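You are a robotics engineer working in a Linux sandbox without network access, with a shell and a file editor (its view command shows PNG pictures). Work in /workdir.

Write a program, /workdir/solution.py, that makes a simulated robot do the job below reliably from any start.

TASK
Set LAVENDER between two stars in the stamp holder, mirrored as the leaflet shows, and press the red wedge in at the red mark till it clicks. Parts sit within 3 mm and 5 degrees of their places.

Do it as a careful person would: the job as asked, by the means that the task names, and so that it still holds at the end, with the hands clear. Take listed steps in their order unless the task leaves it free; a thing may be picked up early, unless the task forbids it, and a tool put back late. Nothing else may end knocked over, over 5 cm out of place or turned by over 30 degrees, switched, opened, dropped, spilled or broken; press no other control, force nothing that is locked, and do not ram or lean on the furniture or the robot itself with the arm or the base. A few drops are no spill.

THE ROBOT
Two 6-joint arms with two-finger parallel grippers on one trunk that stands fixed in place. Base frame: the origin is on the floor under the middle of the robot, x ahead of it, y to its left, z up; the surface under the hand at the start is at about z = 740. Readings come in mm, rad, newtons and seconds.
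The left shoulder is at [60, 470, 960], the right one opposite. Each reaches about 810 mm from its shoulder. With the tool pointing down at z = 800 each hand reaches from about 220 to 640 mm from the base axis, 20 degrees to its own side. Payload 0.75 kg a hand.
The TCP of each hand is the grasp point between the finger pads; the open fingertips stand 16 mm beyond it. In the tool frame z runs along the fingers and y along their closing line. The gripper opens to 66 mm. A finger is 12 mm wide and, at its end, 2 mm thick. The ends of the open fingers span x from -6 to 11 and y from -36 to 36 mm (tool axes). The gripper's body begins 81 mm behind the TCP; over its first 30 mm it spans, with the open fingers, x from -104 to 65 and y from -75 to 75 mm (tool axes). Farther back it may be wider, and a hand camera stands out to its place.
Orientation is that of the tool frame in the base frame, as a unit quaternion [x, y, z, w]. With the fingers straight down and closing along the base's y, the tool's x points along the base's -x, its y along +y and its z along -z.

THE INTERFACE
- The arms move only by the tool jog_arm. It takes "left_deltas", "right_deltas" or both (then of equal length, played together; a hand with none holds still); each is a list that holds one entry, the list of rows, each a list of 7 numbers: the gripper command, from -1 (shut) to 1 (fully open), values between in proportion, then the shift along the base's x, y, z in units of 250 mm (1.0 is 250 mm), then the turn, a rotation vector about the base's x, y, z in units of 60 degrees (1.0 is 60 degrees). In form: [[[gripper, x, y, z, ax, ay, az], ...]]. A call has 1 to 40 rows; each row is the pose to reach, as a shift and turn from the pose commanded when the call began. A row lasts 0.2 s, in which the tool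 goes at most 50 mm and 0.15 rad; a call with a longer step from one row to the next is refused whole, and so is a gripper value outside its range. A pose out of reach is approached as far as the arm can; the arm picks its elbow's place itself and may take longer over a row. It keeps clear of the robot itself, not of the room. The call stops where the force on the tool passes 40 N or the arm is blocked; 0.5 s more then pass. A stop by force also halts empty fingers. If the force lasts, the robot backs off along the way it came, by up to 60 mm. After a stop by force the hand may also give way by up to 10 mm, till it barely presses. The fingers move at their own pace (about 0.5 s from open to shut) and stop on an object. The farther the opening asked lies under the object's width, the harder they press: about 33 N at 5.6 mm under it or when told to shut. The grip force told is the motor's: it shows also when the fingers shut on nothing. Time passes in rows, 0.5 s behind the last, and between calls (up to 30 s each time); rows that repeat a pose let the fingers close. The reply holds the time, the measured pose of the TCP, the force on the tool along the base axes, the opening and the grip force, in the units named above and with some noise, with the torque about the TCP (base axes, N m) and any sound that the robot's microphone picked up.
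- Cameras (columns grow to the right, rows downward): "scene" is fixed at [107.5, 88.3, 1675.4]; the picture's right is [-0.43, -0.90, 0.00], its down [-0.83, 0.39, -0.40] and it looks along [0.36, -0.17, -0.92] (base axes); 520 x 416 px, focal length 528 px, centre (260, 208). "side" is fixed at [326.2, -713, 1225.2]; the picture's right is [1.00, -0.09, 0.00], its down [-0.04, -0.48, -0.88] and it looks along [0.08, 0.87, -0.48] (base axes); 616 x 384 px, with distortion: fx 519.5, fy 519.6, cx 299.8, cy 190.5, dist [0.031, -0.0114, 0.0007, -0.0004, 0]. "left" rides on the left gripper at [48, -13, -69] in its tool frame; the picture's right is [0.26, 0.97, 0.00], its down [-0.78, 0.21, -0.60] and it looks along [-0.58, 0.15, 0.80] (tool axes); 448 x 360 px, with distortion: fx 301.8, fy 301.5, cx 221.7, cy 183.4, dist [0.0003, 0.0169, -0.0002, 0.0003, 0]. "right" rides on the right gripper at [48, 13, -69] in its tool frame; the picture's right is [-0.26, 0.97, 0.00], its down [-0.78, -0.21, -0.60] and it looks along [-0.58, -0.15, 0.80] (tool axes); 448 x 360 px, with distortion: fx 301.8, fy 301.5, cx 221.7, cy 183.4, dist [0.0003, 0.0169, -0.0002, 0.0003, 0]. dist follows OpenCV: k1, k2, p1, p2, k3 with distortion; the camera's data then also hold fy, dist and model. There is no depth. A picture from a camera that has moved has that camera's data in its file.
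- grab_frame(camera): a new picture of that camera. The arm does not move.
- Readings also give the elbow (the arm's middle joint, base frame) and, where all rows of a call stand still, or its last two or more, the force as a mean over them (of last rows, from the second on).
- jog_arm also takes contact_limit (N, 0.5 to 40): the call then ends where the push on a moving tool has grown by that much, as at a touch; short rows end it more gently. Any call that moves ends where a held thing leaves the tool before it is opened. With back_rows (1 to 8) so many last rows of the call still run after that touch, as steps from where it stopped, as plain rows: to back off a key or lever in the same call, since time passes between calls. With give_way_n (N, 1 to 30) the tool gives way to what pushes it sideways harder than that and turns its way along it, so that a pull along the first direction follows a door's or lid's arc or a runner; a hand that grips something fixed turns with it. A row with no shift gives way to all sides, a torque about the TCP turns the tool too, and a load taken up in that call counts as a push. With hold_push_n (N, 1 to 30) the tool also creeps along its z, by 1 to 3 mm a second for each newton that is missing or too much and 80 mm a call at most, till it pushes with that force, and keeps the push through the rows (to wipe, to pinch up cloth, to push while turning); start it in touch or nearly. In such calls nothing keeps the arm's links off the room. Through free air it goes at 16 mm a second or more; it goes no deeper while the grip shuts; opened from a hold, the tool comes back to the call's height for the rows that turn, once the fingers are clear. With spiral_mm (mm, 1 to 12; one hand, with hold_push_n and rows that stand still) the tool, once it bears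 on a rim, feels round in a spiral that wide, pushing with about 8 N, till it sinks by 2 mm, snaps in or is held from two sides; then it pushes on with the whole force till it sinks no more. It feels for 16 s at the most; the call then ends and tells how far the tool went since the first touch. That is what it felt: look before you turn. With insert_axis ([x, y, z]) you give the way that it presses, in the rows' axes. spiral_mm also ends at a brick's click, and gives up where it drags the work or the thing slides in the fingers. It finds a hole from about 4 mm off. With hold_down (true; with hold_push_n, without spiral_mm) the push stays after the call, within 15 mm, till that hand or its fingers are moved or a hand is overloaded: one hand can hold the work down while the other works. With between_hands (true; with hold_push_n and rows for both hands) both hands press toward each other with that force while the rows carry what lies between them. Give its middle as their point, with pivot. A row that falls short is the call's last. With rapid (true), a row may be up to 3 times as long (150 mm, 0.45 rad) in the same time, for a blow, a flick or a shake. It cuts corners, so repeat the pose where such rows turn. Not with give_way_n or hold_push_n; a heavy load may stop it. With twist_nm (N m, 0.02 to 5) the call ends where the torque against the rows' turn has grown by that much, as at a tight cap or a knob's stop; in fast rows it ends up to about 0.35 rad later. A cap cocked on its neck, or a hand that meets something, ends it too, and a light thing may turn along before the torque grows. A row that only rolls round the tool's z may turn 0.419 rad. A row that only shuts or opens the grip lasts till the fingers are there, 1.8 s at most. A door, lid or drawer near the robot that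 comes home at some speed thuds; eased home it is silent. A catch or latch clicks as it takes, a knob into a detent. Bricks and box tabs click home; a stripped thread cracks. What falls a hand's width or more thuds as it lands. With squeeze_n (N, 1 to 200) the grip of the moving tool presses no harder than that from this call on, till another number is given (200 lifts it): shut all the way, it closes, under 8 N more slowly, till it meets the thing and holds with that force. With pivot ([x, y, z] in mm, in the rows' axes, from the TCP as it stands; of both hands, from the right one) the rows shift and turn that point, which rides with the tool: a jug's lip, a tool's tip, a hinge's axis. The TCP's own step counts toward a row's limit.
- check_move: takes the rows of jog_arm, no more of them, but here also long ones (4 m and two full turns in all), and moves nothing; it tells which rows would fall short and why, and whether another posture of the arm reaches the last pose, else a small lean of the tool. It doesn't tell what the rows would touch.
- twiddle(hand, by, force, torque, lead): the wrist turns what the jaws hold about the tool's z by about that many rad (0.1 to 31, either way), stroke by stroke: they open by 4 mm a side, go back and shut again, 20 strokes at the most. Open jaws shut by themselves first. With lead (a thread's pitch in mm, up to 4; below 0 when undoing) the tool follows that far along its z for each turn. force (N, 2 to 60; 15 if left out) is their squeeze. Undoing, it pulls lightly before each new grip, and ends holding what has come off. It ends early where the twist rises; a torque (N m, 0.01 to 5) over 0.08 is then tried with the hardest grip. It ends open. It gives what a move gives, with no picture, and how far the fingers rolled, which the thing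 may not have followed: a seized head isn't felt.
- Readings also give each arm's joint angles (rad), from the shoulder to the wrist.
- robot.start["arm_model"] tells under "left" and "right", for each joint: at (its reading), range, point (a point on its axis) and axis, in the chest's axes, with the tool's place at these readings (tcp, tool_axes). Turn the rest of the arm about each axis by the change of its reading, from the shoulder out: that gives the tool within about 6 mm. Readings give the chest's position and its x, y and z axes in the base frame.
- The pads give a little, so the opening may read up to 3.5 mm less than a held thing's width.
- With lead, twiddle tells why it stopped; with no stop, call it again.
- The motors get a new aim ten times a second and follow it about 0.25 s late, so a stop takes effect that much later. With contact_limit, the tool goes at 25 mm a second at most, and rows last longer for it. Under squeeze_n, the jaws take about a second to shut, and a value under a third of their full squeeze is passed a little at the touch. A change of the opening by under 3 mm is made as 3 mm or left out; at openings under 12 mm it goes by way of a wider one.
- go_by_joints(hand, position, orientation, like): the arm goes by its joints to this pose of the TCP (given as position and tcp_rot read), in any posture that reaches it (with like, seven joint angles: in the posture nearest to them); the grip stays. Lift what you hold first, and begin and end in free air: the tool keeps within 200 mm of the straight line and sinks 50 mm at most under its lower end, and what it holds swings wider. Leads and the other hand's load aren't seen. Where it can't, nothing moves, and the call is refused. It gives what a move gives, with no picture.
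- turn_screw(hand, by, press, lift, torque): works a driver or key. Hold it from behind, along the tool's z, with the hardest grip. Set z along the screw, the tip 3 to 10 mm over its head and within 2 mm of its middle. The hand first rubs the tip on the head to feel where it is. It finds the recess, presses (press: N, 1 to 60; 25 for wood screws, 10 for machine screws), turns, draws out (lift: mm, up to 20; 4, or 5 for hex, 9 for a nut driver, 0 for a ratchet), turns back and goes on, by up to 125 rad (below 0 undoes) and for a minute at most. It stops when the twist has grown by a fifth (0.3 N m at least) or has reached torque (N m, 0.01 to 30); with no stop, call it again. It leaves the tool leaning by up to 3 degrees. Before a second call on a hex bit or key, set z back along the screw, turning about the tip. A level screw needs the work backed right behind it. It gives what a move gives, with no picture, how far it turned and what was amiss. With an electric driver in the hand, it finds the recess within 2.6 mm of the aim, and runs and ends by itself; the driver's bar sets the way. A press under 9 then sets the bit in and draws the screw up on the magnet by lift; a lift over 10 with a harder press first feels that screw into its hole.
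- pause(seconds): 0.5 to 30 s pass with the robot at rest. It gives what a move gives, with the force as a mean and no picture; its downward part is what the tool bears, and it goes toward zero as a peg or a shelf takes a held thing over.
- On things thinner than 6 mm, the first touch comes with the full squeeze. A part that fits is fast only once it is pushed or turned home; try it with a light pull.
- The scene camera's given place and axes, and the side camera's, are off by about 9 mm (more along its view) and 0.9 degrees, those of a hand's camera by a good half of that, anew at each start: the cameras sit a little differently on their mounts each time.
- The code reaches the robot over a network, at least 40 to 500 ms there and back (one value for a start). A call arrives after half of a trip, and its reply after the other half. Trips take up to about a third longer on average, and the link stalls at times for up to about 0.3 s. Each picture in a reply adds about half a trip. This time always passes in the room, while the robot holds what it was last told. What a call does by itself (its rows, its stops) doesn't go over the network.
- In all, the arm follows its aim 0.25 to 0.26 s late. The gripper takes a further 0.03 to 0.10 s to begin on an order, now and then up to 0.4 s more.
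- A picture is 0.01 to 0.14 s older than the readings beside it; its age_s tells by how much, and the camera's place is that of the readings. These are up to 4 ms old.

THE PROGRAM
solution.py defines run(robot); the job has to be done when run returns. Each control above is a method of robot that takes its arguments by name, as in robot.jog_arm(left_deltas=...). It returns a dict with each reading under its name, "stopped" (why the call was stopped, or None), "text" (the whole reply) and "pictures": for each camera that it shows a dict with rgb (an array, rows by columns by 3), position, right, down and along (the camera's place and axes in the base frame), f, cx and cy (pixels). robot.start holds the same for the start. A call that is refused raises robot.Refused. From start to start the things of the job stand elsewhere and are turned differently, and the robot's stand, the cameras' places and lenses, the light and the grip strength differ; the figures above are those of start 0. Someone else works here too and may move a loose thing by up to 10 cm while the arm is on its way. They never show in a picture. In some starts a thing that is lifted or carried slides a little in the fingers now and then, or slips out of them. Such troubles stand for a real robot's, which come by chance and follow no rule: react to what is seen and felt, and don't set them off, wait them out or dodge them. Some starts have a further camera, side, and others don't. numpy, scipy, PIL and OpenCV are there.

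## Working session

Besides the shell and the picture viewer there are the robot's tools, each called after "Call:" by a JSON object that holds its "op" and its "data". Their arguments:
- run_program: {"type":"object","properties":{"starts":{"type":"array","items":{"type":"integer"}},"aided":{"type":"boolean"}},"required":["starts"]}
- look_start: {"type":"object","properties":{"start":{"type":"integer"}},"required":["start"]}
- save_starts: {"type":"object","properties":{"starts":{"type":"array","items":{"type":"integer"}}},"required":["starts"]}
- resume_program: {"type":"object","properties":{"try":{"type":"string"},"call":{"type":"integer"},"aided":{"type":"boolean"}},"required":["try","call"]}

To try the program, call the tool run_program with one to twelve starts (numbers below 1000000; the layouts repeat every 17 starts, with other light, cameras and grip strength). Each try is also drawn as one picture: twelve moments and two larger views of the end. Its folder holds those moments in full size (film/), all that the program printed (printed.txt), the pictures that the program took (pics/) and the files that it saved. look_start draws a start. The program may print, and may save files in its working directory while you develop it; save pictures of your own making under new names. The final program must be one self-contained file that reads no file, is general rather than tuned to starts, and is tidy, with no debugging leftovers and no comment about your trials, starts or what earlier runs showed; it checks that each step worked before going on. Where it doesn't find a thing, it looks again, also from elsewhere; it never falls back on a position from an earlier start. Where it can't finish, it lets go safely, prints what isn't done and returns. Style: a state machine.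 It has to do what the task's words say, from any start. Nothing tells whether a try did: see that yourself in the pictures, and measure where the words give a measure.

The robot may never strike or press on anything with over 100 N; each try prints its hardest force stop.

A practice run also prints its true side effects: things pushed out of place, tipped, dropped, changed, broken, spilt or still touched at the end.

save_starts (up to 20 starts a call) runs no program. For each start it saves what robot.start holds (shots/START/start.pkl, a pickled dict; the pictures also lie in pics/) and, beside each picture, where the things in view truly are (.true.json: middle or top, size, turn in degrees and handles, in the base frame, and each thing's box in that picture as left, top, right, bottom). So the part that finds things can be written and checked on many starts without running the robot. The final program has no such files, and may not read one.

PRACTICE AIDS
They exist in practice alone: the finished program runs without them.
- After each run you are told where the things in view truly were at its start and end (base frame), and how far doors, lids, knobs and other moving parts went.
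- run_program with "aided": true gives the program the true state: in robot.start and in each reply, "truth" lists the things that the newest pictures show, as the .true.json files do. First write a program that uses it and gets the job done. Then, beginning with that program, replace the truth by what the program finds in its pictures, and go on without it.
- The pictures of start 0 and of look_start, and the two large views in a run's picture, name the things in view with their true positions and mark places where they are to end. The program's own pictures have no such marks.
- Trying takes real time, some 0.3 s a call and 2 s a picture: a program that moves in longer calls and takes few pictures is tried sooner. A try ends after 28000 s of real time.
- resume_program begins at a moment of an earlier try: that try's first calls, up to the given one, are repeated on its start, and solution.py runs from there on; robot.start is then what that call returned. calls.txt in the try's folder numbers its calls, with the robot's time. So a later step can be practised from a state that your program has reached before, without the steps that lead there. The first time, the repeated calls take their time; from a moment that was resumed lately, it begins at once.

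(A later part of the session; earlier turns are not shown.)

View /workdir/v/b.png

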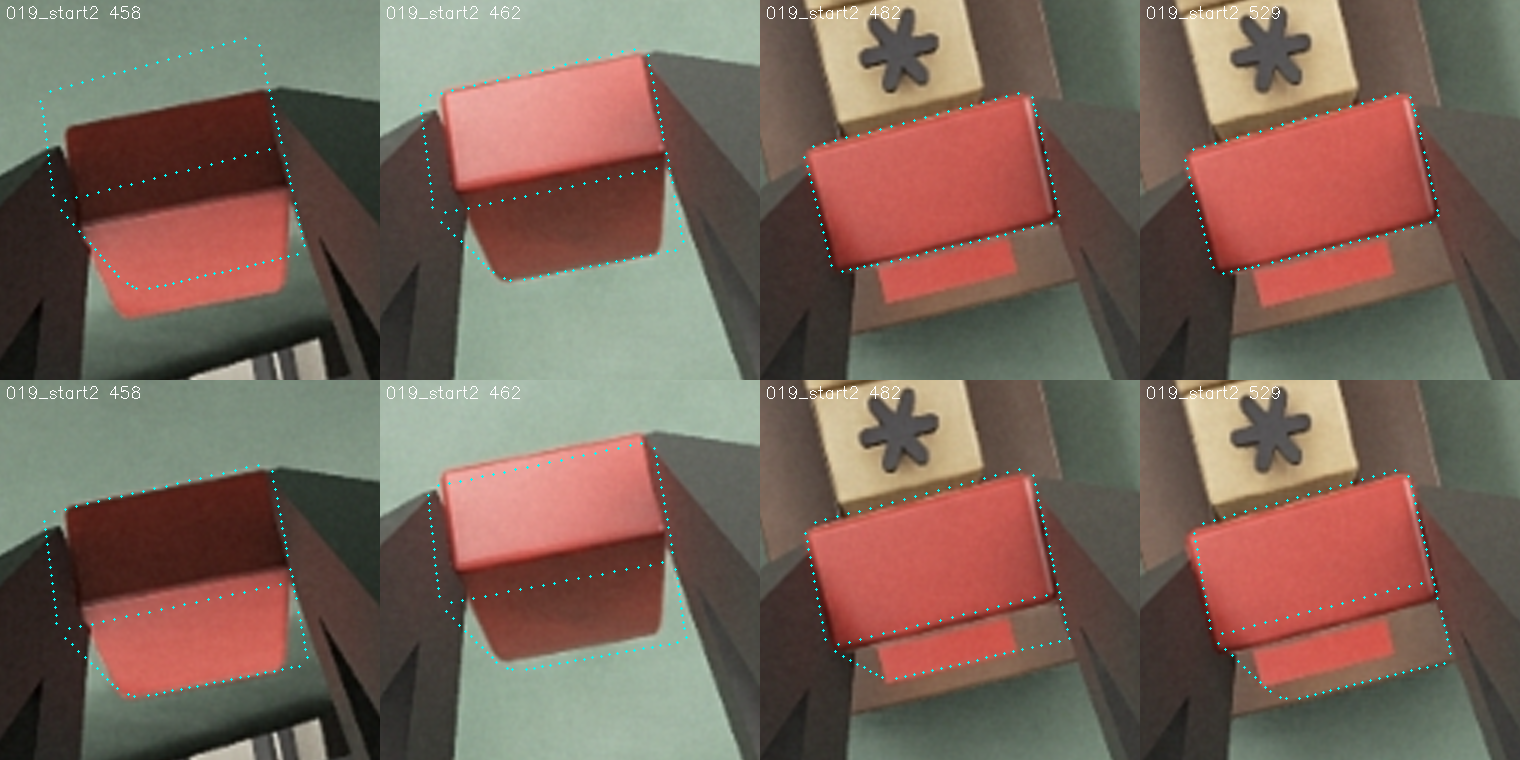

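View /workdir/v/a.png

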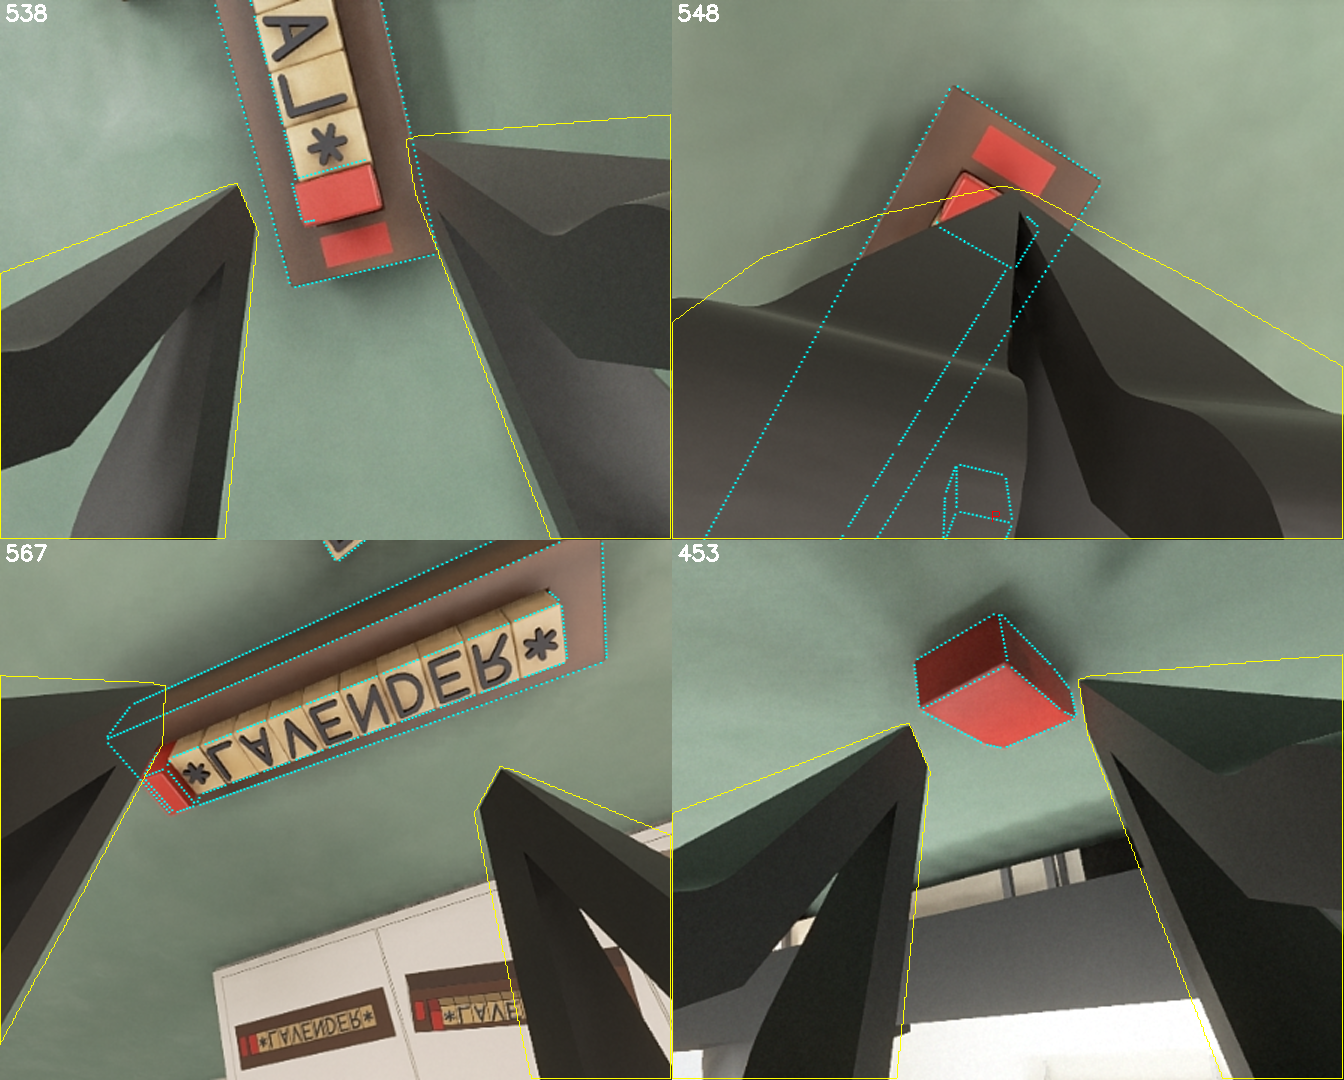

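```bash
cd /workdir && wc -l src/*.py && cat build.sh && cat src/p1_base.py src/p2_arm.py
```

```text
    83 src/harness.py
   244 src/p1_base.py
   151 src/p2_arm.py
   399 src/p3_vision.py
   504 src/p4_world.py
   270 src/p5_plan.py
   532 src/p6_job.py
    77 src/x1.py
    92 src/x2.py
    19 src/x3.py
  2371 total
#!/bin/bash
# build.sh [job file] : dev build with harness
cd /workdir/src; cat p1_base.py p2_arm.py p3_vision.py p4_world.py p5_plan.py "$@" harness.py > ../solution.py
"""Sets LAVENDER between two stars in the stamp holder and locks the row with the red wedge.

The scene camera gives a rough map. Every picture of a hand camera then refines, in one Kalman filter,
the places of the things and the errors of the arm. A small planner chooses hand and grasp, if need be
by way of the table, and a state machine carries the plan out and checks every step.

Lengths are in mm, angles in rad, poses are 4 x 4 matrices in the base frame.
"""
import contextlib
import enum
import functools
import itertools
import math
import re

import cv2
import numpy as np
from numpy.linalg import inv, norm
from scipy.spatial.transform import Rotation

DEG = math.pi / 180
HANDS = ("left", "right")

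# ---------------------------------------------------------------- the things of the job

TABLE_Z = 740.0
WALL_X = 850.0
STAND_EDGE_X, STAND_Z = 200.0, 858.0
WORK_AREA = ((235.0, -560.0), (820.0, 660.0))
BLOCK_HALF = (8.0, 11.0, 13.0)
WEDGE_HALF = (6.0, 11.0, 17.0)
WEDGE_TAPER = (2.0, 10.0)
HOLDER_HALF = (105.0, 24.8, 17.0)
RIM_Z = TABLE_Z + 2 * HOLDER_HALF[2]
LETTER_HEIGHT = 2.0
SLOT_HALF_LENGTH = 87.0
SLOT_HALF_WIDTH = 11.65
SLOT_DEPTH = 12.0
MARK_X = 96.0
LEAFLET_HALF_WIDTH = 210.0
LEAFLET_HEIGHT = 265.0
LEAFLET_LEAN = 24 * DEG

# From the plain end of the holder to the red mark: a stamp reads backwards.
ROW = "*" + "LAVENDER"[::-1] + "*"
SAME_WHEN_TURNED = ("*", "N")


def arc(x, y, rx, ry):
    """The left half of an ellipse, from its top to its bottom."""
    return [(x - rx * math.sin(a), y + ry * math.cos(a)) for a in np.linspace(0, math.pi, 9)]


# The mirrored letters as strokes on a block's top, seen from above.
BOWL = [(4.4, -7.7), (4.4, 7.7), *arc(0, 3.5, 4.8, 4.2), (4.4, -0.7)]
STROKES = {
    "*": [[(-x, -y), (x, y)] for x, y in ((0, 4.8), (4.2, 2.4), (4.2, -2.4))],
    "A": [[(-4.8, -7.7), (0, 7.7), (4.8, -7.7)], [(-3.2, -2.5), (3.2, -2.5)]],
    "D": [[(4.6, -7.7), (4.6, 7.7), *arc(1.5, 0, 6.3, 7.7), (4.6, -7.7)]],
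    "E": [[(-4.8, 7.7), (4.8, 7.7), (4.8, -7.7), (-4.8, -7.7)], [(4.8, 0), (-2.8, 0)]],
    "L": [[(4.8, 7.7), (4.8, -7.7), (-4.8, -7.7)]],
    "M": [[(-4.8, -7.7), (-4.8, 7.7), (0, -2), (4.8, 7.7), (4.8, -7.7)]],
    "N": [[(-4.8, 7.7), (-4.8, -7.7), (4.8, 7.7), (4.8, -7.7)]],
    "P": [BOWL],
    "R": [BOWL, [(0.3, -0.7), (-4.8, -7.7)]],
    "T": [[(-4.8, 7.7), (4.8, 7.7)], [(0, 7.7), (0, -7.7)]],
    "V": [[(-4.8, 7.7), (0, -7.7), (4.8, 7.7)]],
}

# ---------------------------------------------------------------- poses


def rot_x(a):
    return np.array([[1, 0, 0], [0, math.cos(a), -math.sin(a)], [0, math.sin(a), math.cos(a)]])


def rot_y(a):
    return np.array([[math.cos(a), 0, math.sin(a)], [0, 1, 0], [-math.sin(a), 0, math.cos(a)]])


def rot_z(a):
    return np.array([[math.cos(a), -math.sin(a), 0], [math.sin(a), math.cos(a), 0], [0, 0, 1]])


def frame(rotation=np.eye(3), position=(0, 0, 0)):
    pose = np.eye(4)
    pose[:3, :3], pose[:3, 3] = rotation, position
    return pose


def apply(pose, points):
    return np.asarray(points) @ pose[:3, :3].T + pose[:3, 3]


def shifted(pose, shift):
    return frame(pose[:3, :3], pose[:3, 3] + shift)


def raised(pose, height):
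    return shifted(pose, (0, 0, height))


def nudged(pose, step):
    """The pose shifted by step[:3] and turned about its own origin by the rotation vector step[3:]."""
    turn = cv2.Rodrigues(np.array(step[3:], float))[0]
    return frame(turn @ pose[:3, :3], pose[:3, 3] + step[:3])


def step_between(start, end):
    """The step that nudges start onto end."""
    turn = Rotation.from_matrix(end[:3, :3] @ start[:3, :3].T).as_rotvec()
    return np.r_[end[:3, 3] - start[:3, 3], turn]


def slopes(function, values, delta=1e-5):
    """How the pose function(values) moves with each value, as a 6 x n matrix."""
    here = function(values)
    columns = []
    for change in np.eye(len(values)) * delta:
        there = function(values + change)
        turn = there[:3, :3] @ here[:3, :3].T
        columns.append([*(there[:3, 3] - here[:3, 3]), turn[2, 1], turn[0, 2], turn[1, 0]])
    return np.array(columns).T / delta


def grid(*axes):
    return np.array(list(itertools.product(*axes)), float)


# ---------------------------------------------------------------- the arms' kinematics

SHOULDER = {"left": np.array([60.0, 470.0, 960.0]), "right": np.array([60.0, -470.0, 960.0])}
UPPER_ARM = np.array([59.55, 0.0, 300.0])
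FOREARM = 300.0
WRIST_TO_TCP = 199.75
REACH = 601.0
JOINT_RANGE = np.array([[-2.0, -1.0, 0.42, -1.7, 0.3, -2.95], [2.0, 1.19, 2.6, 1.7, 2.13, 2.95]])
COMMAND_RANGE = np.array([[-2.5, -1.5, 0.33, -3.0, 0.1, -3.03], [2.5, 1.21, 3.0, 3.0, 2.18, 3.03]])


def joint_frames(hand, q):
    """The turns of upper arm, forearm and tool, and the places of elbow and wrist."""
    upper = rot_z(q[0]) @ rot_y(q[1])
    fore = upper @ rot_y(q[2])
    elbow = SHOULDER[hand] + upper @ UPPER_ARM
    return upper, fore, fore @ rot_z(q[3]) @ rot_y(q[4]) @ rot_z(q[5]), elbow, elbow + FOREARM * fore[:, 2]


def forward(hand, q):
    _, _, tool, _, wrist = joint_frames(hand, q)
    return frame(tool, wrist + WRIST_TO_TCP * tool[:, 2])


def wrist_offset(hand, tool):
    return tool[:3, 3] - WRIST_TO_TCP * tool[:3, 2] - SHOULDER[hand]


def inverse(hand, tool):
    """The joint angles for a tool pose; for one out of reach, those of the stretched arm."""
    x, y, z = wrist_offset(hand, tool)
    upper, bend = math.hypot(UPPER_ARM[0], UPPER_ARM[2]), math.atan2(UPPER_ARM[0], UPPER_ARM[2])
    cosine = (x * x + y * y + z * z - upper ** 2 - FOREARM ** 2) / (2 * upper * FOREARM)
    fold = math.acos(min(max(cosine, -1.0), 0.9995))
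    waist = math.atan2(y, x)
    shoulder = math.atan2(math.hypot(x, y), z) - bend - math.atan2(FOREARM * math.sin(fold),
                                                                   upper + FOREARM * math.cos(fold))
    rest = (rot_z(waist) @ rot_y(shoulder + fold + bend)).T @ tool[:3, :3]
    return np.array([waist, shoulder, fold + bend, math.atan2(rest[1, 2], rest[0, 2]),
                     math.acos(min(max(rest[2, 2], -1.0), 1.0)), math.atan2(rest[2, 1], -rest[2, 0])])


def loads(hand, q):
    """Roughly the torque (N m) that the arm's own weight puts on each joint."""
    upper, fore, tool, elbow, wrist = joint_frames(hand, q)
    shoulder = SHOULDER[hand]
    masses = [(0.8, (shoulder + elbow) / 2), (1.0, (elbow + wrist) / 2), (0.9, wrist + 90 * tool[:, 2])]
    joints = [(upper[:, 1], shoulder, masses), (upper[:, 1], elbow, masses[1:]),
              (fore[:, 2], wrist, masses[2:]), ((fore @ rot_z(q[3]))[:, 1], wrist, masses[2:])]
    torques = [sum(0.00981 * m * (a[1] * (c[0] - p[0]) - a[0] * (c[1] - p[1])) for m, c in borne)
               for a, p, borne in joints]
    return np.array([0.0, *torques, 0.0])


# An arm's errors: joint offsets, give under load, place of the shoulder, and a rest that holds near one posture.
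ERROR_SPREAD = np.r_[[0.04] * 6, 0.004, 0.008, 0.03, 0.03, [5.0] * 3, [0.01] * 3, [0.6] * 3, [0.003] * 3]
LOCAL_ERRORS = slice(16, 22)
USUAL_LOAD = np.array([0.0, 8.0, 3.8, 0.0, 0.0, 0.0])


def joint_errors(hand, q, errors):
    return errors[:6] + (loads(hand, q) - USUAL_LOAD) * np.r_[0, errors[6:10], 0]


def shoulder_error(hand, errors):
    return nudged(frame(position=SHOULDER[hand]), errors[10:16]) @ frame(position=-SHOULDER[hand])


def true_tool(hand, q, errors):
    """Where the tool truly is when the joints read q."""
    bent = forward(hand, q + joint_errors(hand, q, errors))
    return nudged(shoulder_error(hand, errors) @ bent, errors[LOCAL_ERRORS])


def joint_readings(hand, tool, errors):
    """What the joints read when the tool truly has this pose."""
    q = bent = inverse(hand, inv(shoulder_error(hand, errors)) @ nudged(tool, -errors[LOCAL_ERRORS]))
    for _ in range(2):
        q = bent - joint_errors(hand, q, errors)
    return q


# ---------------------------------------------------------------- the gripper, in the tool frame

FINGERTIP = 16.0
PAD_MIDDLE = np.array([1.5, 0.0, FINGERTIP])
FULL_OPENING = 66.0
LEFT_CAMERA = frame(Rotation.from_matrix(np.transpose([[0.25631, 0.96659, 0.00041], [-0.77545, 0.20588, -0.5969],
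                                                       [-0.57704, 0.15267, 0.80232]])).as_matrix(),
                    (47.735, -12.668, -70.28))
CAMERA_MOUNT = {"left": LEFT_CAMERA, "right": np.diag([1, -1, 1, 1]) @ LEFT_CAMERA @ np.diag([-1, 1, 1, 1])}

# The outline of a finger as its hand's camera sees it; y counts outward from the pad.
FINGER_OUTLINE = np.array([[[8.04, 2.85, 13.96], [15.0, 17.05, -19.75]],
                           [[4.12, 0.0, 15.73], [-1.87, -0.03, 15.6]],
                           [[-3.25, 0.25, 12.38], [-17.03, 4.07, -26.42]]])

GRIPPER_BODY = np.vstack([
    grid(np.linspace(-30, 38, 5), np.linspace(-75, 75, 11), (-81, -105)),
    grid((46, 67), (-26, -13, 0, 13, 26), (-69, -80, -92)),
    grid((-104, -82, -60), (-22, 0, 22), (-106,)),
    grid((-119,), (-22, 0, 22), (-125, -147)),
    grid((-45, 0, 45), (-45, 0, 45), (-150, -210))])


@functools.lru_cache
def finger_points(opening):
    points = []
    for back in (0, 4, 9, 15, 22, 30, 40, 55, 75):
        inner, outer = opening / 2 + 0.08 * back, opening / 2 + 2.5 + 0.4 * min(back, 50)
        points.append(grid(np.linspace(-4 - 0.33 * back, 8 + 0.3 * back, 3), (-outer, -inner, inner, outer),
                           (FINGERTIP - back,)))
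    return np.vstack(points)


# ---------------------------------------------------------------- moving an arm


class Setback(Exception):
    """A step didn't go as planned."""


class Arm:
    """Brings the true tool to a pose, against the arm's errors, its sag and its joints' friction."""

    SAG = np.array([0.0, -0.145, -0.132, -0.8, -0.5, 0.0]) * DEG
    FRICTION = np.array([0.26, 0.28, 0.12, 0.11, 0.08, 0.22]) * DEG
    FRICTION_PER_LOAD = np.array([0.0, 0.052, 0.036, 0.0, 0.0, 0.0]) * DEG
    GIVE_TO_FORCE = 1.4
    STILL = 0.02 * DEG

    def __init__(self, robot, hand, errors):
        self.robot, self.hand, self.errors = robot, hand, errors
        self.mount, self.mount_known = CAMERA_MOUNT[hand], False
        self.opening = FULL_OPENING
        self.lag_bias = np.zeros((2, 6))
        self.shunned = []
        self.clicks, self.surveyed = 0, False
        self.note(robot.start)
        self.guess_command()

    def note(self, reply):
        self.reply = reply
        self.clicks += bool(re.search("heard:.*(snap|click)", reply.get("text", "")))
        turn = Rotation.from_quat(reply[self.hand + "_tcp_rot"]).as_matrix()
        self.joints = inverse(self.hand, frame(turn, reply[self.hand + "_position"]))
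        self.width = reply[self.hand + "_width"]

    def guess_command(self):
        self.command, self.command_known = self.joints + self.lags(self.joints).mean(0), False

    def anchor_command(self):
        """Jogs are relative, so after a stop the commanded pose is set anew. The arm must be in free air."""
        pose = forward(self.hand, self.command)
        self.note(self.robot.go_by_joints(hand=self.hand, position=pose[:3, 3].tolist(),
                                          orientation=Rotation.from_matrix(pose[:3, :3]).as_quat().tolist()))
        self.command_known = True

    def tool(self):
        return true_tool(self.hand, self.joints, self.errors)

    def joints_for(self, tool):
        return joint_readings(self.hand, tool, self.errors)

    def reaches(self, tool, spare=0.0):
        """The joint angles for this pose, or None where the arm can't take it with so many mm to spare."""
        if norm(wrist_offset(self.hand, tool) - self.errors[10:13]) > REACH - spare:
            return None
        q, margin = self.joints_for(tool), spare * np.array([0.01, 0.006, 0.018, 0.01, 0.006, 0.02])
        if spare and any(abs(q - posture).max() < 0.12 for posture in self.shunned):
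            return None
        return q if (JOINT_RANGE[0] + margin < q).all() and (q < JOINT_RANGE[1] - margin).all() else None

    def lags(self, q, extra_load=0.0):
        """How far the command leads each joint that has come to q falling (row 0) or rising (row 1)."""
        load = loads(self.hand, q) + extra_load
        band = self.FRICTION + self.FRICTION_PER_LOAD * abs(load)
        return self.SAG * load + np.array([-band, band]) + self.lag_bias

    def commands_for(self, path):
        """The commands that lead the joints through these angles; a joint with nothing to do keeps its own."""
        at, commands = self.joints, [self.command]
        for q in path:
            falling, rising = q + self.lags(q)
            up, down = q > at + self.STILL, q < at - self.STILL
            commands.append(np.select([up, down], [rising, falling], np.clip(commands[-1], falling, rising)))
            at = np.where(up | down, q, at)
        return np.clip(commands, *COMMAND_RANGE)

    def learn_lags(self, before):
        """Corrects the lags from where the joints have come to rest after a slow move in free air."""
        miss = np.clip(self.command - self.joints - self.lags(self.joints), -0.4 * DEG, 0.4 * DEG)
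        falling = np.where(self.joints < before - 0.003, miss[0], np.minimum(miss[0], 0))
        rising = np.where(self.joints > before + 0.003, miss[1], np.maximum(miss[1], 0))
        self.lag_bias += np.array([[0.3, 0.1], [0.1, 0.3]]) @ [falling, rising]

    def send(self, commands, **options):
        """Runs through these joint commands, a row each."""
        grip = self.opening / (FULL_OPENING / 2) - 1
        for first in range(0, len(commands), 22):
            part, start = commands[first:first + 22], forward(self.hand, self.command)
            steps = [step_between(start, forward(self.hand, q)) for q in part]
            rows = [[grip, *map(float, step[:3] / 250), *map(float, step[3:] / (60 * DEG))] for step in steps]
            self.note(self.robot.jog_arm(**{self.hand + "_deltas": [rows]}, **options))
            self.command = part[-1]
            if self.reply["stopped"] or "out of reach" in self.reply["text"]:
                self.guess_command()
                if not self.reply["stopped"]:
                    self.shunned.append(commands[-1])
                raise Setback(f"the {self.hand} arm was stopped: {self.reply['stopped'] or 'out of reach'}")

    def follow(self, path, pace=0.9):
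        """Moves through a list of joint angles; pace is a share of the top speed."""
        def durations(points):
            poses = [forward(self.hand, q) for q in points]
            steps = np.array([step_between(a, b) for a, b in zip(poses, poses[1:])])
            return np.maximum(norm(steps[:, :3], axis=1) / 42, norm(steps[:, 3:], axis=1) / 0.125) + 1e-9

        dense = np.vstack([np.linspace(a, b, 13)[1:] for a, b in zip([self.joints, *path], path)])
        commands = self.commands_for(dense)
        time = np.cumsum([0, *np.maximum(durations([self.joints, *dense]) / pace, durations(commands))])
        rows = math.ceil(time[-1])
        moments = np.cumsum([0.5] + [1.0] * (rows - 1) + [0.5, 0.0]) * time[-1] / rows
        self.send(np.column_stack([np.interp(moments, time, angles) for angles in commands.T]))

    def move(self, *tools, pace=0.3):
        """Moves the true tool through poses nearby, in straight lines."""
        path = []
        for start, end in zip([self.tool(), *tools], tools):
            step = step_between(start, end)
            legs = math.ceil(norm(step[:3]) / 20 + 1e-6)
            path += [self.joints_for(nudged(start, step * (leg + 1) / legs)) for leg in range(legs)]
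        self.follow(path, pace)

    def approach(self, tool, tolerance=math.inf):
        """Moves to a pose in free air, and once more if the readings put the tool further off than the tolerance."""
        for _ in range(2):
            before = self.joints
            self.move(tool, pace=0.15)
            self.learn_lags(before)
            if norm(step_between(self.tool(), tool)[:3]) < tolerance:
                break

    def push_down(self, force):
        """Leads the joints so far that the tool, which rests on something, bears straight down with this force."""
        torques = self.GIVE_TO_FORCE * force / 1000 * slopes(functools.partial(forward, self.hand), self.joints)[2]
        falling, rising = self.joints + self.lags(self.joints, torques)
        goal = np.select([torques < -0.2, torques > 0.2], [rising, falling], np.clip(self.command, falling, rising))
        self.send([*np.linspace(self.command, np.clip(goal, *COMMAND_RANGE), 5)[1:]])

    def set_opening(self, opening):
        self.opening = opening
        self.send([self.command] * 2)

    def picture(self):
        """A picture of the hand's camera, taken at rest, with the fingers masked."""
        self.note(self.robot.pause(seconds=0.5))
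        view = View(self.robot.grab_frame(camera=self.hand)["pictures"][self.hand])
        view.pose = self.mount
        points = finger_points(self.width)
        for side in (1, -1):
            view.covered |= view.silhouette(points[points[:, 1] * side >= 0])
        view.pose = self.tool() @ self.mount
        return view
```

```bash
cd /workdir && cat src/p6_job.py
```

```text
# ---------------------------------------------------------------- the job

State = enum.Enum("State", "PREPARE SURVEY CHOOSE SEARCH PULL PICK FISH CARRY SET_DOWN INSERT INSPECT PRESS "
                           "RECOVER FINISH DONE")

MOST_STEPS, MOST_SETBACKS, MOST_SEARCHES = 400, 12, 6
EMPTY_WIDTH = 5.0
ENTRY_GAP = 8.0
# The way into the slot, for the lower edge of the tilted thing: across the slot, depth, tilt.
# That edge dips in well clear of its wall and slides up to it, which lines the other edge up.
OVER_SLOT = (7.6, -4.0, 9 * DEG)
INTO_SLOT = [(7.6, 4.5, 9 * DEG), (14.0, 6.0, 9 * DEG), (13.0, 7.5, 4.5 * DEG)]
PRESS_FORCES = (8, 15, 21, 27, 33)


def depth_in_slot(body):
    """How deep the held thing goes before the fingers would meet the rim or the block before it."""
    x, _, z = (apply(inv(body.seat), finger_points(0.0)) + (0, 0, body.half[2])).T
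    over_row = z[x < -body.half[0] - 1].min(initial=math.inf) - (2 * BLOCK_HALF[2] - SLOT_DEPTH)
    return float(np.clip(min(z.min() - 2, over_row), 8.0, 11.5))


class Job:
    """The state machine: each state is a method that returns the next state or raises a Setback."""

    def __init__(self, robot):
        self.robot, self.world = robot, World(robot)
        self.arms = self.world.arms
        self.active = self.move = self.target = self.stray = self.first_seat = None
        self.setbacks = self.searches = self.pulls = self.regrasps = self.insertions = self.presses = 0
        self.inspected = 0
        self.locked = self.may_fish = False
        self.trouble = ""

    def run(self):
        state = State.PREPARE
        for step in itertools.count():
            dbg('STATE', state.name, len(self.robot.log))
            try:
                state = getattr(self, state.name.lower())()
            except Exception as setback:
                dbg('SETBACK', setback if isinstance(setback, Setback) else traceback.format_exc())
                self.setbacks, self.trouble = self.setbacks + 1, str(setback)
                state = (State.DONE if state is State.FINISH else
                         State.FINISH if state is State.RECOVER and self.setbacks > MOST_SETBACKS else State.RECOVER)
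            if state is State.DONE:
                return
            if step > MOST_STEPS:
                state, self.trouble = State.FINISH, "it takes too many steps"

    # -- moves and looks that the states share

    def is_loaded(self, arm):
        return bool(self.world.held) and self.world.held.arm is arm

    def park(self, arm):
        arm.follow(plan_route(self.world, arm, parking(arm.hand, self.is_loaded(arm))))
        if not arm.command_known:
            arm.anchor_command()
        if self.active is arm and not self.is_loaded(arm):
            self.active = None

    def travel(self, arm, tool):
        if self.active not in (None, arm):
            self.park(self.active)
        self.active = arm
        arm.follow(plan_route(self.world, arm, arm.joints_for(tool)))

    def release(self, arm):
        if self.is_loaded(arm):
            self.world.held.arm = None
            self.world.held = None
        arm.set_opening(min(arm.width + SPARE_OPENING, FULL_OPENING))
        arm.move(raised(arm.tool(), 15), raised(arm.tool(), HOVER))

    def look(self, arm):
        world = self.world
        view = world.look(arm)
        if self.is_loaded(arm) and arm.width < EMPTY_WIDTH:
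            raise Setback("a thing slipped out of the fingers")
        if world.holder and world.holder_has_moved(view):
            raise Setback("the holder isn't where it was")
        return view

    def look_at_holder(self, arm):
        view = self.look(arm)
        if view.supports.get(self.world.holder, 0) < 0.5:
            raise Setback("the holder isn't seen clearly")
        return view

    def view_from(self, arm, point, distance, seen_from, axis=None):
        tool = plan_view(self.world, arm, point, distance, seen_from, axis)
        if tool is None:
            return None
        calibrate = not arm.mount_known and not self.is_loaded(arm)
        if not self.is_loaded(arm):
            arm.opening = 40.0 if calibrate else FULL_OPENING
        self.travel(arm, tool)
        if calibrate:
            mount = fit_mount(arm.picture(), arm.hand, arm.width)
            if mount is not None:
                arm.mount, arm.mount_known = mount, True
            arm.set_opening(FULL_OPENING)
        return self.look(arm)

    def nearer_arms(self, point):
        return sorted(self.arms.values(), key=lambda arm: norm(point - SHOULDER[arm.hand]) - 60 * (arm is self.active))

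    def view_of(self, point, distance, seen_from, axis=None):
        """A picture of a point, each time from another side and by whichever hand can take it; or None."""
        views = (self.view_from(arm, point, distance + more, seen_from, axis)
                 for more in (0, 75) for arm in self.nearer_arms(point))
        return next(filter(None, views), None)

    def visit_unknown(self, visits):
        """Looks closely, up to so many times in all, at every thing whose pose or letter is in doubt."""
        for _ in range(40):
            unknown = [body for body in self.world.loose() if not body.understood and len(body.seen_from) < visits]
            if not unknown:
                return
            hand = (self.active or self.arms["left"]).tool()[:3, 3]
            body = min(unknown, key=lambda body: norm(body.position - hand)
                       + 1000 * (self.nearer_arms(body.position)[0] is not self.active))
            lying = body.posed and abs(body.pose[2, 2]) < 0.5
            axis = body.pose[:3, 2 if body.material == WOOD else 1] if lying else None
            if not self.view_of(body.position, 175, body.seen_from, axis):
                body.seen_from.append(np.zeros(3))

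    def is_wanted(self, body):
        index = len(self.world.row)
        return body.material == RED if index == len(ROW) else body.letter == ROW[index]

    def slot_goals(self, body):
        return slot_goals(self.world.holder.pose, body, len(self.world.row))

    def lift(self, arm, body, seat):
        body.arm, body.seat = arm, seat
        self.world.held, self.first_seat, self.insertions = body, seat, 0
        arm.move(raised(arm.tool(), 14), hover_over(arm.tool()))
        self.look(arm)

    def needs_regrasp(self):
        return self.regrasps < 3 and slide_between(self.first_seat, self.world.held.seat) > 1.15

    def cost_of_placing(self, pose):
        body = self.world.held
        return effort(self.world, body, body.arm, pose @ inv(body.seat), body.arm.width + SPARE_OPENING, 0)

    def place_on_table(self):
        """The best pose on the table for the held thing, upright if that can be."""
        poses = table_poses(self.world, self.world.held, RESTS if self.world.held.posed else RESTS[:1])
        costs = [self.cost_of_placing(pose) + 5 * (1 - pose[2, 2]) for pose in poses]
        if min(costs) == math.inf:
            raise Setback("there is no place for the thing in the hand")
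        return poses[np.argmin(costs)]

    # -- the states

    def prepare(self):
        for arm in self.arms.values():
            arm.opening = 40.0
            arm.follow([parking(arm.hand)])
            arm.anchor_command()
        self.world.scan()
        return State.SURVEY

    def survey(self):
        """Lets each hand that hasn't yet done so look over its side of the table, which also measures its errors."""
        world = self.world
        for arm in self.arms.values():
            near = sorted(world.loose(), key=lambda body: norm(body.position - SHOULDER[arm.hand]))[:7]
            middle = np.mean([body.position for body in near] or [(450, 0, TABLE_Z)], 0)
            seen_from = []
            for distance in (300, 220) if not arm.surveyed else ():
                self.view_from(arm, middle, distance, seen_from)
            if world.holder and not arm.surveyed:
                self.view_from(arm, world.holder.position, 230, seen_from)
            arm.surveyed = True
        return State.CHOOSE

    def choose(self):
        """Plans the next move: the row's next thing if it can be had, else whatever may bring it to light."""
        world = self.world
        if world.holder is None:
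            return State.SEARCH
        if len(world.row) > len(ROW):
            return State.PRESS
        if len(world.row) == len(ROW) != self.inspected:
            return State.INSPECT
        self.visit_unknown(2)
        show(world)
        if self.pulls < 3 and not slot_in_reach(world, world.holder.pose, 5):
            self.move = plan_pull(world)
            if self.move:
                return State.PULL
        spare = 5 if self.searches < 2 else 1.5
        wanted = [body for body in world.loose() if body.posed and self.is_wanted(body)]
        fallen = [body for body in world.loose() if body.material == WOOD and body.understood and not body.upright]
        moves = [plan_move(world, body, self.slot_goals(body), True, spare) for body in wanted]
        if not any(moves):
            moves = [plan_move(world, body, [(pose, 0) for pose in table_poses(world, body, RESTS[:1])], False, spare)
                     for body in fallen]
        if any(moves):
            self.move = min(filter(None, moves), key=lambda move: move.cost)
            dbg('MOVE', self.move.body.letter, self.move.body.position.round(), self.move.grasp.arm.hand, self.move.grasp.pitch, 'cost', round(self.move.cost, 1), 'to', self.move.target[:3, 3].round())
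            return State.PICK
        awkward = wanted + fallen + [body for body in world.loose() if not body.posed]
        if awkward and self.may_fish:
            self.stray, self.may_fish = awkward[0].position, False
            world.remove(awkward[0])
            return State.FISH
        return State.SEARCH

    def search(self):
        """Looks for what is missing, each time more thoroughly."""
        world = self.world
        self.searches += 1
        if self.searches > MOST_SEARCHES:
            self.trouble = "the holder or the next part can't be found or reached"
            return State.FINISH
        if self.active:
            self.park(self.active)
        world.scan()
        if self.searches > 1:
            for arm in self.arms.values():
                arm.shunned.clear()
            for body in world.loose():
                if body.letter not in tuple(ROW):
                    body.certainty = 0.0
                    body.seen_from.clear()
        for y, x in grid(range(-400, 501, 180), (360, 590)) if self.searches in (3, 5) else ():
            view = self.view_of(np.array([x, y, TABLE_Z]), 280, [])
            if view and not world.holder:
                world.track_holder(view)
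            if view:
                world.discover_touching(view)
        self.visit_unknown(4)
        self.may_fish = self.searches > 1
        return State.INSPECT

    def pull(self):
        """Slides the holder over the table to where the arms reach all of its slot."""
        world, holder = self.world, self.world.holder
        arm, grip, shift = self.move
        self.pulls += 1
        dbg('   pull', arm.hand, grip[:3, 3].round(), grip[:3, 2].round(2), shift)
        arm.opening = FULL_OPENING
        self.travel(arm, hover_over(holder.pose @ grip))
        self.look_at_holder(arm)
        arm.approach(raised(holder.pose @ grip, 24), 3)
        arm.approach(holder.pose @ grip)
        arm.set_opening(0.0)
        if abs(arm.width - 2 * HOLDER_HALF[1]) > 4:
            raise Setback("the fingers didn't get hold of the holder")
        start = arm.tool()
        arm.move(shifted(start, shift), pace=0.1)
        holder.pose = shifted(holder.pose, step_between(start, arm.tool())[:3] * (1, 1, 0))
        world.doubt(holder, 3.0, 2 * DEG)
        self.release(arm)
        return State.INSPECT

    def pick(self):
        world, body, grasp = self.world, self.move.body, self.move.grasp
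        arm, planned, letter = grasp.arm, body.pose, body.letter

        def tool():
            return body.pose @ self.move.taken_at

        def is_as_planned():
            self.look(arm)
            step = step_between(planned, body.pose)
            return (body in world.bodies and body.posed and body.letter == letter
                    and norm(step[:3]) < 12 and norm(step[3:]) < 12 * DEG)

        arm.opening = grasp.width + SPARE_OPENING
        self.travel(arm, hover_over(tool()))
        if not is_as_planned() or effort(world, body, arm, tool(), arm.opening, 0) == math.inf:
            return State.CHOOSE
        arm.approach(raised(tool(), 12), 4)
        if not is_as_planned():
            arm.move(raised(arm.tool(), HOVER - 12))
            return State.CHOOSE
        arm.approach(tool(), 2.5)
        dbg('   pick miss', step_between(arm.tool(), tool())[:3])
        arm.set_opening(0.0)
        if not grasp.width - 4 < arm.width < grasp.width + 1.5:
            dbg('   width', arm.width, grasp.width)
            arm.shunned.append(arm.joints)
            world.doubt(body, 5, 0.3)
            body.forget()
            raise Setback("the fingers didn't get hold")
        world.remove(body)
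        self.target = self.move.target
        self.lift(arm, body, frame(grasp.tool[:3, :3].T, (inv(arm.tool()) @ body.pose)[:3, 3] * (1, 0, 1)))
        return State.CARRY

    def fish(self):
        """Grabs a thing that lies anyhow on the holder or against another, to put it on a free part of the table."""
        world = self.world
        view = self.view_of(self.stray, 160, [])
        blobs = [(norm(view.project(self.stray) - blob.middle) / view.scale(self.stray), blob)
                 for blob in (world.leftovers(view) if view else ())]
        distance, blob = min(blobs, key=lambda entry: entry[0], default=(math.inf, None))
        if distance > 45:
            return State.CHOOSE
        outline = view.on_plane(blob.hull, RIM_Z + 10 if world.on_holder(blob) else TABLE_Z + 16)[:, :2]
        middle, _, angle = cv2.minAreaRect(outline.astype(np.float32))
        along = world.holder.pose[:2, 0]
        if world.on_holder(blob) and np.ptp(outline @ along) > 36:
            middle = np.add(middle, along * (np.ptp(outline @ along) / 2 - 6))
        body = Body(blob.material, middle)
        grab = plan_grab(world, body, (angle * DEG, math.atan2(along[1], along[0])))
        if grab is None:
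            raise Setback("a stray part can't be reached")
        arm, tool = grab
        dbg('   grab', arm.hand, apply(inv(world.holder.pose), apply(tool, PAD_MIDDLE)), tool[:3, 2], tool[:3, 1])
        arm.opening = GRAB_OPENING
        self.travel(arm, hover_over(raised(tool, 10)))
        self.look(arm)
        arm.approach(raised(tool, 12), 3)
        arm.approach(raised(tool, -1))
        arm.set_opening(0.0)
        if world.holder:
            world.doubt(world.holder, 2.0, DEG)
        if not EMPTY_WIDTH < arm.width < 40:
            arm.shunned.append(arm.joints)
            raise Setback("the fingers didn't get hold of a stray part")
        upright = rot_z(math.atan2(tool[1, 1], tool[0, 1]) - math.pi / 2)
        self.target = None
        self.lift(arm, body, inv(tool) @ frame(upright, apply(tool, PAD_MIDDLE) + (0, 0, body.half[2] - 11)))
        return State.CARRY

    def carry(self):
        """Decides where the held thing goes, from how it really sits in the fingers."""
        world, body = self.world, self.world.held
        if self.target is not None and self.target[2, 3] > RIM_Z:
            if (world.holder and self.insertions < 2 and self.is_wanted(body) and not self.needs_regrasp()
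                    and any(self.cost_of_placing(goal) < math.inf for goal, _ in self.slot_goals(body))):
                return State.INSERT
            self.regrasps, self.target = self.regrasps + 1, None
        if self.target is None or self.cost_of_placing(self.target) == math.inf:
            self.target = self.place_on_table()
        return State.SET_DOWN

    def set_down(self):
        world, body, target = self.world, self.world.held, self.target
        arm = body.arm
        self.travel(arm, hover_over(target @ inv(body.seat)))
        self.look(arm)
        if (self.cost_of_placing(target) == math.inf
                or any(other.distances(target[None, :3, 3])[0] < 22 for other in world.bodies)):
            self.target = None
            return State.CARRY
        arm.approach(raised(target, 10) @ inv(body.seat))
        arm.move(raised(target, -1.5) @ inv(body.seat), pace=0.1)
        body.pose = nudged(target, step_between(target, arm.tool() @ body.seat) * (1, 1, 0, 0, 0, 1))
        dbg('   set down miss', step_between(target, arm.tool() @ body.seat) * [1, 1, 1, 57, 57, 57])
        world.add(body, *((2.5, 3 * DEG) if body.posed else (10.0, 0.3)))
        body.seen_from.clear()
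        self.release(arm)
        self.look(arm)
        return State.CHOOSE if self.stray is None else State.INSPECT

    def insert(self):
        world, body = self.world, self.world.held
        arm, place = body.arm, place_along_slot(len(world.row))
        side = np.sign(apply(inv(world.holder.pose), SHOULDER[arm.hand])[1])

        def tool(x, across, depth, tilt=0.0):
            edge = frame(rot_x(-side * tilt), (x, side * across, HOLDER_HALF[2] - depth))
            return world.holder.pose @ edge @ frame(position=(0, -side, 1) * body.half) @ inv(body.seat)

        def within_reach(x, leeway=0):
            """The first place from x on, or else just before x, where the arm can hold the thing in the slot."""
            onward = np.arange(x, max(x, SLOT_HALF_LENGTH - 3 * BLOCK_HALF[0]) + 1, 2)
            for there in (*onward, *(x - np.arange(leeway + 1))):
                if arm.reaches(tool(there, body.half[1], 9)) is not None:
                    return there
            raise Setback("the slot is out of reach")

        def entrance():
            """Where along the slot the thing waits above it and where it goes in."""
            snug = max(place, world.row[-1].seat[0, 3] + BLOCK_HALF[0] + body.half[0]) if world.row else place
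            gap = min(ENTRY_GAP, (SLOT_HALF_LENGTH - body.half[0] - snug) / 2)
            x = within_reach(snug + gap, gap - 4) if body.material == WOOD else within_reach(min(snug, place + 2))
            return max(x, snug + ENTRY_GAP - 1), x

        self.insertions += 1
        self.travel(arm, raised(tool(entrance()[0], *OVER_SLOT), 24))
        self.look_at_holder(arm)
        dbg('   ', rel(world, body))
        if self.needs_regrasp():
            return State.CARRY
        over, entry = entrance()
        arm.approach(tool(over, *OVER_SLOT))
        self.look_at_holder(arm)
        dbg('   ', rel(world, body))
        if self.needs_regrasp():
            return State.CARRY
        if norm(step_between(arm.tool(), tool(entry, *OVER_SLOT))[:2]) > 1.5:
            arm.approach(tool(entry, *OVER_SLOT))
            dbg('   again', rel(world, body))
        depth = depth_in_slot(body)
        arm.move(*(tool(entry, *stage) for stage in INTO_SLOT), tool(entry, body.half[1], depth), pace=0.08)
        dbg('   in', round(depth, 1), rel(world, body))
        h0 = world.holder.pose  # dbg
        world.doubt(world.holder, 2.0, DEG)
        if arm.tool()[2, 3] > tool(entry, body.half[1], 3.5)[2, 3]:
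            arm.shunned += [arm.joints] * (self.insertions > 1)
            raise Setback("a thing didn't go into the slot")
        if body.material == WOOD:
            place = within_reach(place - 2) + 2
            arm.move(tool(place - 2, body.half[1], depth), pace=0.08)
            dbg('   slid', rel(world, body))
            # A block that is let go while it presses on its neighbour may spring over.
            eased = (inv(world.holder.pose) @ arm.tool() @ body.seat)[0, 3] + 1
            arm.move(tool(eased, body.half[1], depth), pace=0.08)
            dbg('   eased', rel(world, body))
        world.add_to_row(body, seat_in_slot(body, place))
        self.release(arm)
        view = self.look(arm)
        dbg('   holder moved', step_between(h0, world.holder.pose) * [1, 1, 1, 57, 57, 57])
        self.searches, self.regrasps, self.may_fish = 0, 0, False
        return State.CHOOSE if all([world.is_seated(view, thing) for thing in world.row[-2:]]) else State.INSPECT

    def inspect(self):
        """Looks the holder over: the row ends at the first thing that isn't seen seated, and all else is stray."""
        world, views, seen_from = self.world, [], []
        if not world.holder:
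            return State.CARRY if world.held else State.SEARCH
        spots = grid(range(-90, 91, 30), (0,), (HOLDER_HALF[2] + 10,))
        unconfirmed, unseen = list(world.row), np.ones(len(spots), bool)
        while (unconfirmed or unseen.any()) and len(views) < 5:
            x = 0.65 * [*spots[unseen, 0], *(body.seat[0, 3] for body in unconfirmed)][0] if views else 0.0
            view = self.view_of(apply(world.holder.pose, (x, 0, HOLDER_HALF[2])), 200, seen_from)
            if view is None:
                break
            views.append(view)
            unconfirmed = [body for body in unconfirmed if not world.is_seated(view, body)]
            unseen &= ~view.shows(apply(world.holder.pose, spots), 25)
        if views and unconfirmed:
            del world.row[world.row.index(unconfirmed[0]):]
        self.inspected = len(world.row)
        strays = [view.on_plane(blob.middle, RIM_Z + 10)[0]
                  for view in views for blob in world.leftovers(view) if world.on_holder(blob)]
        self.stray = max(strays, key=lambda point: point @ world.holder.pose[:3, 0], default=None)
        dbg('   inspected', len(world.row), 'views', len(views), 'strays', [apply(inv(world.holder.pose), p).round() for p in strays])
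        if not all(arm.surveyed for arm in self.arms.values()):
            return State.SURVEY
        if self.stray is not None:
            self.target = None
        return State.CARRY if world.held else State.CHOOSE if self.stray is None else State.FISH

    def press(self):
        """Presses on the wedge with the shut fingertips, harder step by step, till it clicks."""
        world, wedge = self.world, self.world.row[-1]
        self.presses += 1
        world.everything()
        plan = plan_press(world, wedge)
        if plan is None or self.presses > 4:
            self.trouble = "the wedge can't be pressed home"
            return State.FINISH
        arm, tool = plan
        on_wedge = inv(world.holder.pose) @ tool

        def height():
            return (arm.tool() - world.holder.pose @ on_wedge)[2, 3]

        arm.opening = FULL_OPENING
        self.travel(arm, raised(tool, 45))
        self.look_at_holder(arm)
        arm.opening = 0.0
        arm.approach(raised(world.holder.pose @ on_wedge, 18), 1.5)
        self.look(arm)
        arm.approach(raised(world.holder.pose @ on_wedge, 12), 1.5)
        arm.move(raised(world.holder.pose @ on_wedge, -2), pace=0.08)
        dbg('   touch', arm.hand, len(self.robot.log), step_between(world.holder.pose @ on_wedge, arm.tool())[:3] @ world.holder.pose[:3, :3], arm.reply[arm.hand + '_wrist_force'])
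        clicks = arm.clicks
        try:
            for force in PRESS_FORCES:
                if arm.clicks == clicks and -4 < height() < 9.5:
                    arm.push_down(force)
                    dbg('   press', force, step_between(world.holder.pose @ on_wedge, arm.tool())[:3] @ world.holder.pose[:3, :3], arm.reply[arm.hand + '_wrist_force'], arm.clicks)
        finally:
            self.locked = arm.clicks > clicks
        stands_high = height() > 4
        arm.push_down(0)
        arm.move(raised(arm.tool(), HOVER))
        if self.locked:
            return State.FINISH
        if stands_high:
            world.row.pop()
        raise Setback("the wedge didn't click")

    def recover(self):
        """Takes the arms out of the way and looks at everything anew."""
        world = self.world
        if world.held and world.held.arm.width < EMPTY_WIDTH:
            world.held = None
        for arm in self.arms.values():
            if arm is self.active or not arm.command_known:
                if not self.is_loaded(arm):
                    arm.set_opening(min(arm.width + SPARE_OPENING, FULL_OPENING))
                arm.move(raised(arm.tool(), 25))
                self.park(arm)
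        world.scan()
        return State.FINISH if self.locked or self.setbacks > MOST_SETBACKS else State.INSPECT

    def finish(self):
        """Says what isn't done, puts down what is still held and takes the hands away."""
        world = self.world
        if not self.locked:
            print(f"Not done: {min(len(world.row), len(ROW))} of {len(ROW)} blocks are set and the wedge "
                  f"hasn't clicked; {self.trouble}.")
        with contextlib.suppress(Setback):
            if world.held:
                self.target = self.place_on_table()
                self.set_down()
        if world.held:
            arm = world.held.arm
            self.park(arm)
            world.everything()
            arm.move(raised(arm.tool(), TABLE_Z - world.held.corners()[:, 2].min()), pace=0.1)
            self.release(arm)
        if self.active:
            self.park(self.active)
        world.scan()  # dbg
        return State.DONE


def run(robot):
    Job(robot).run()
```

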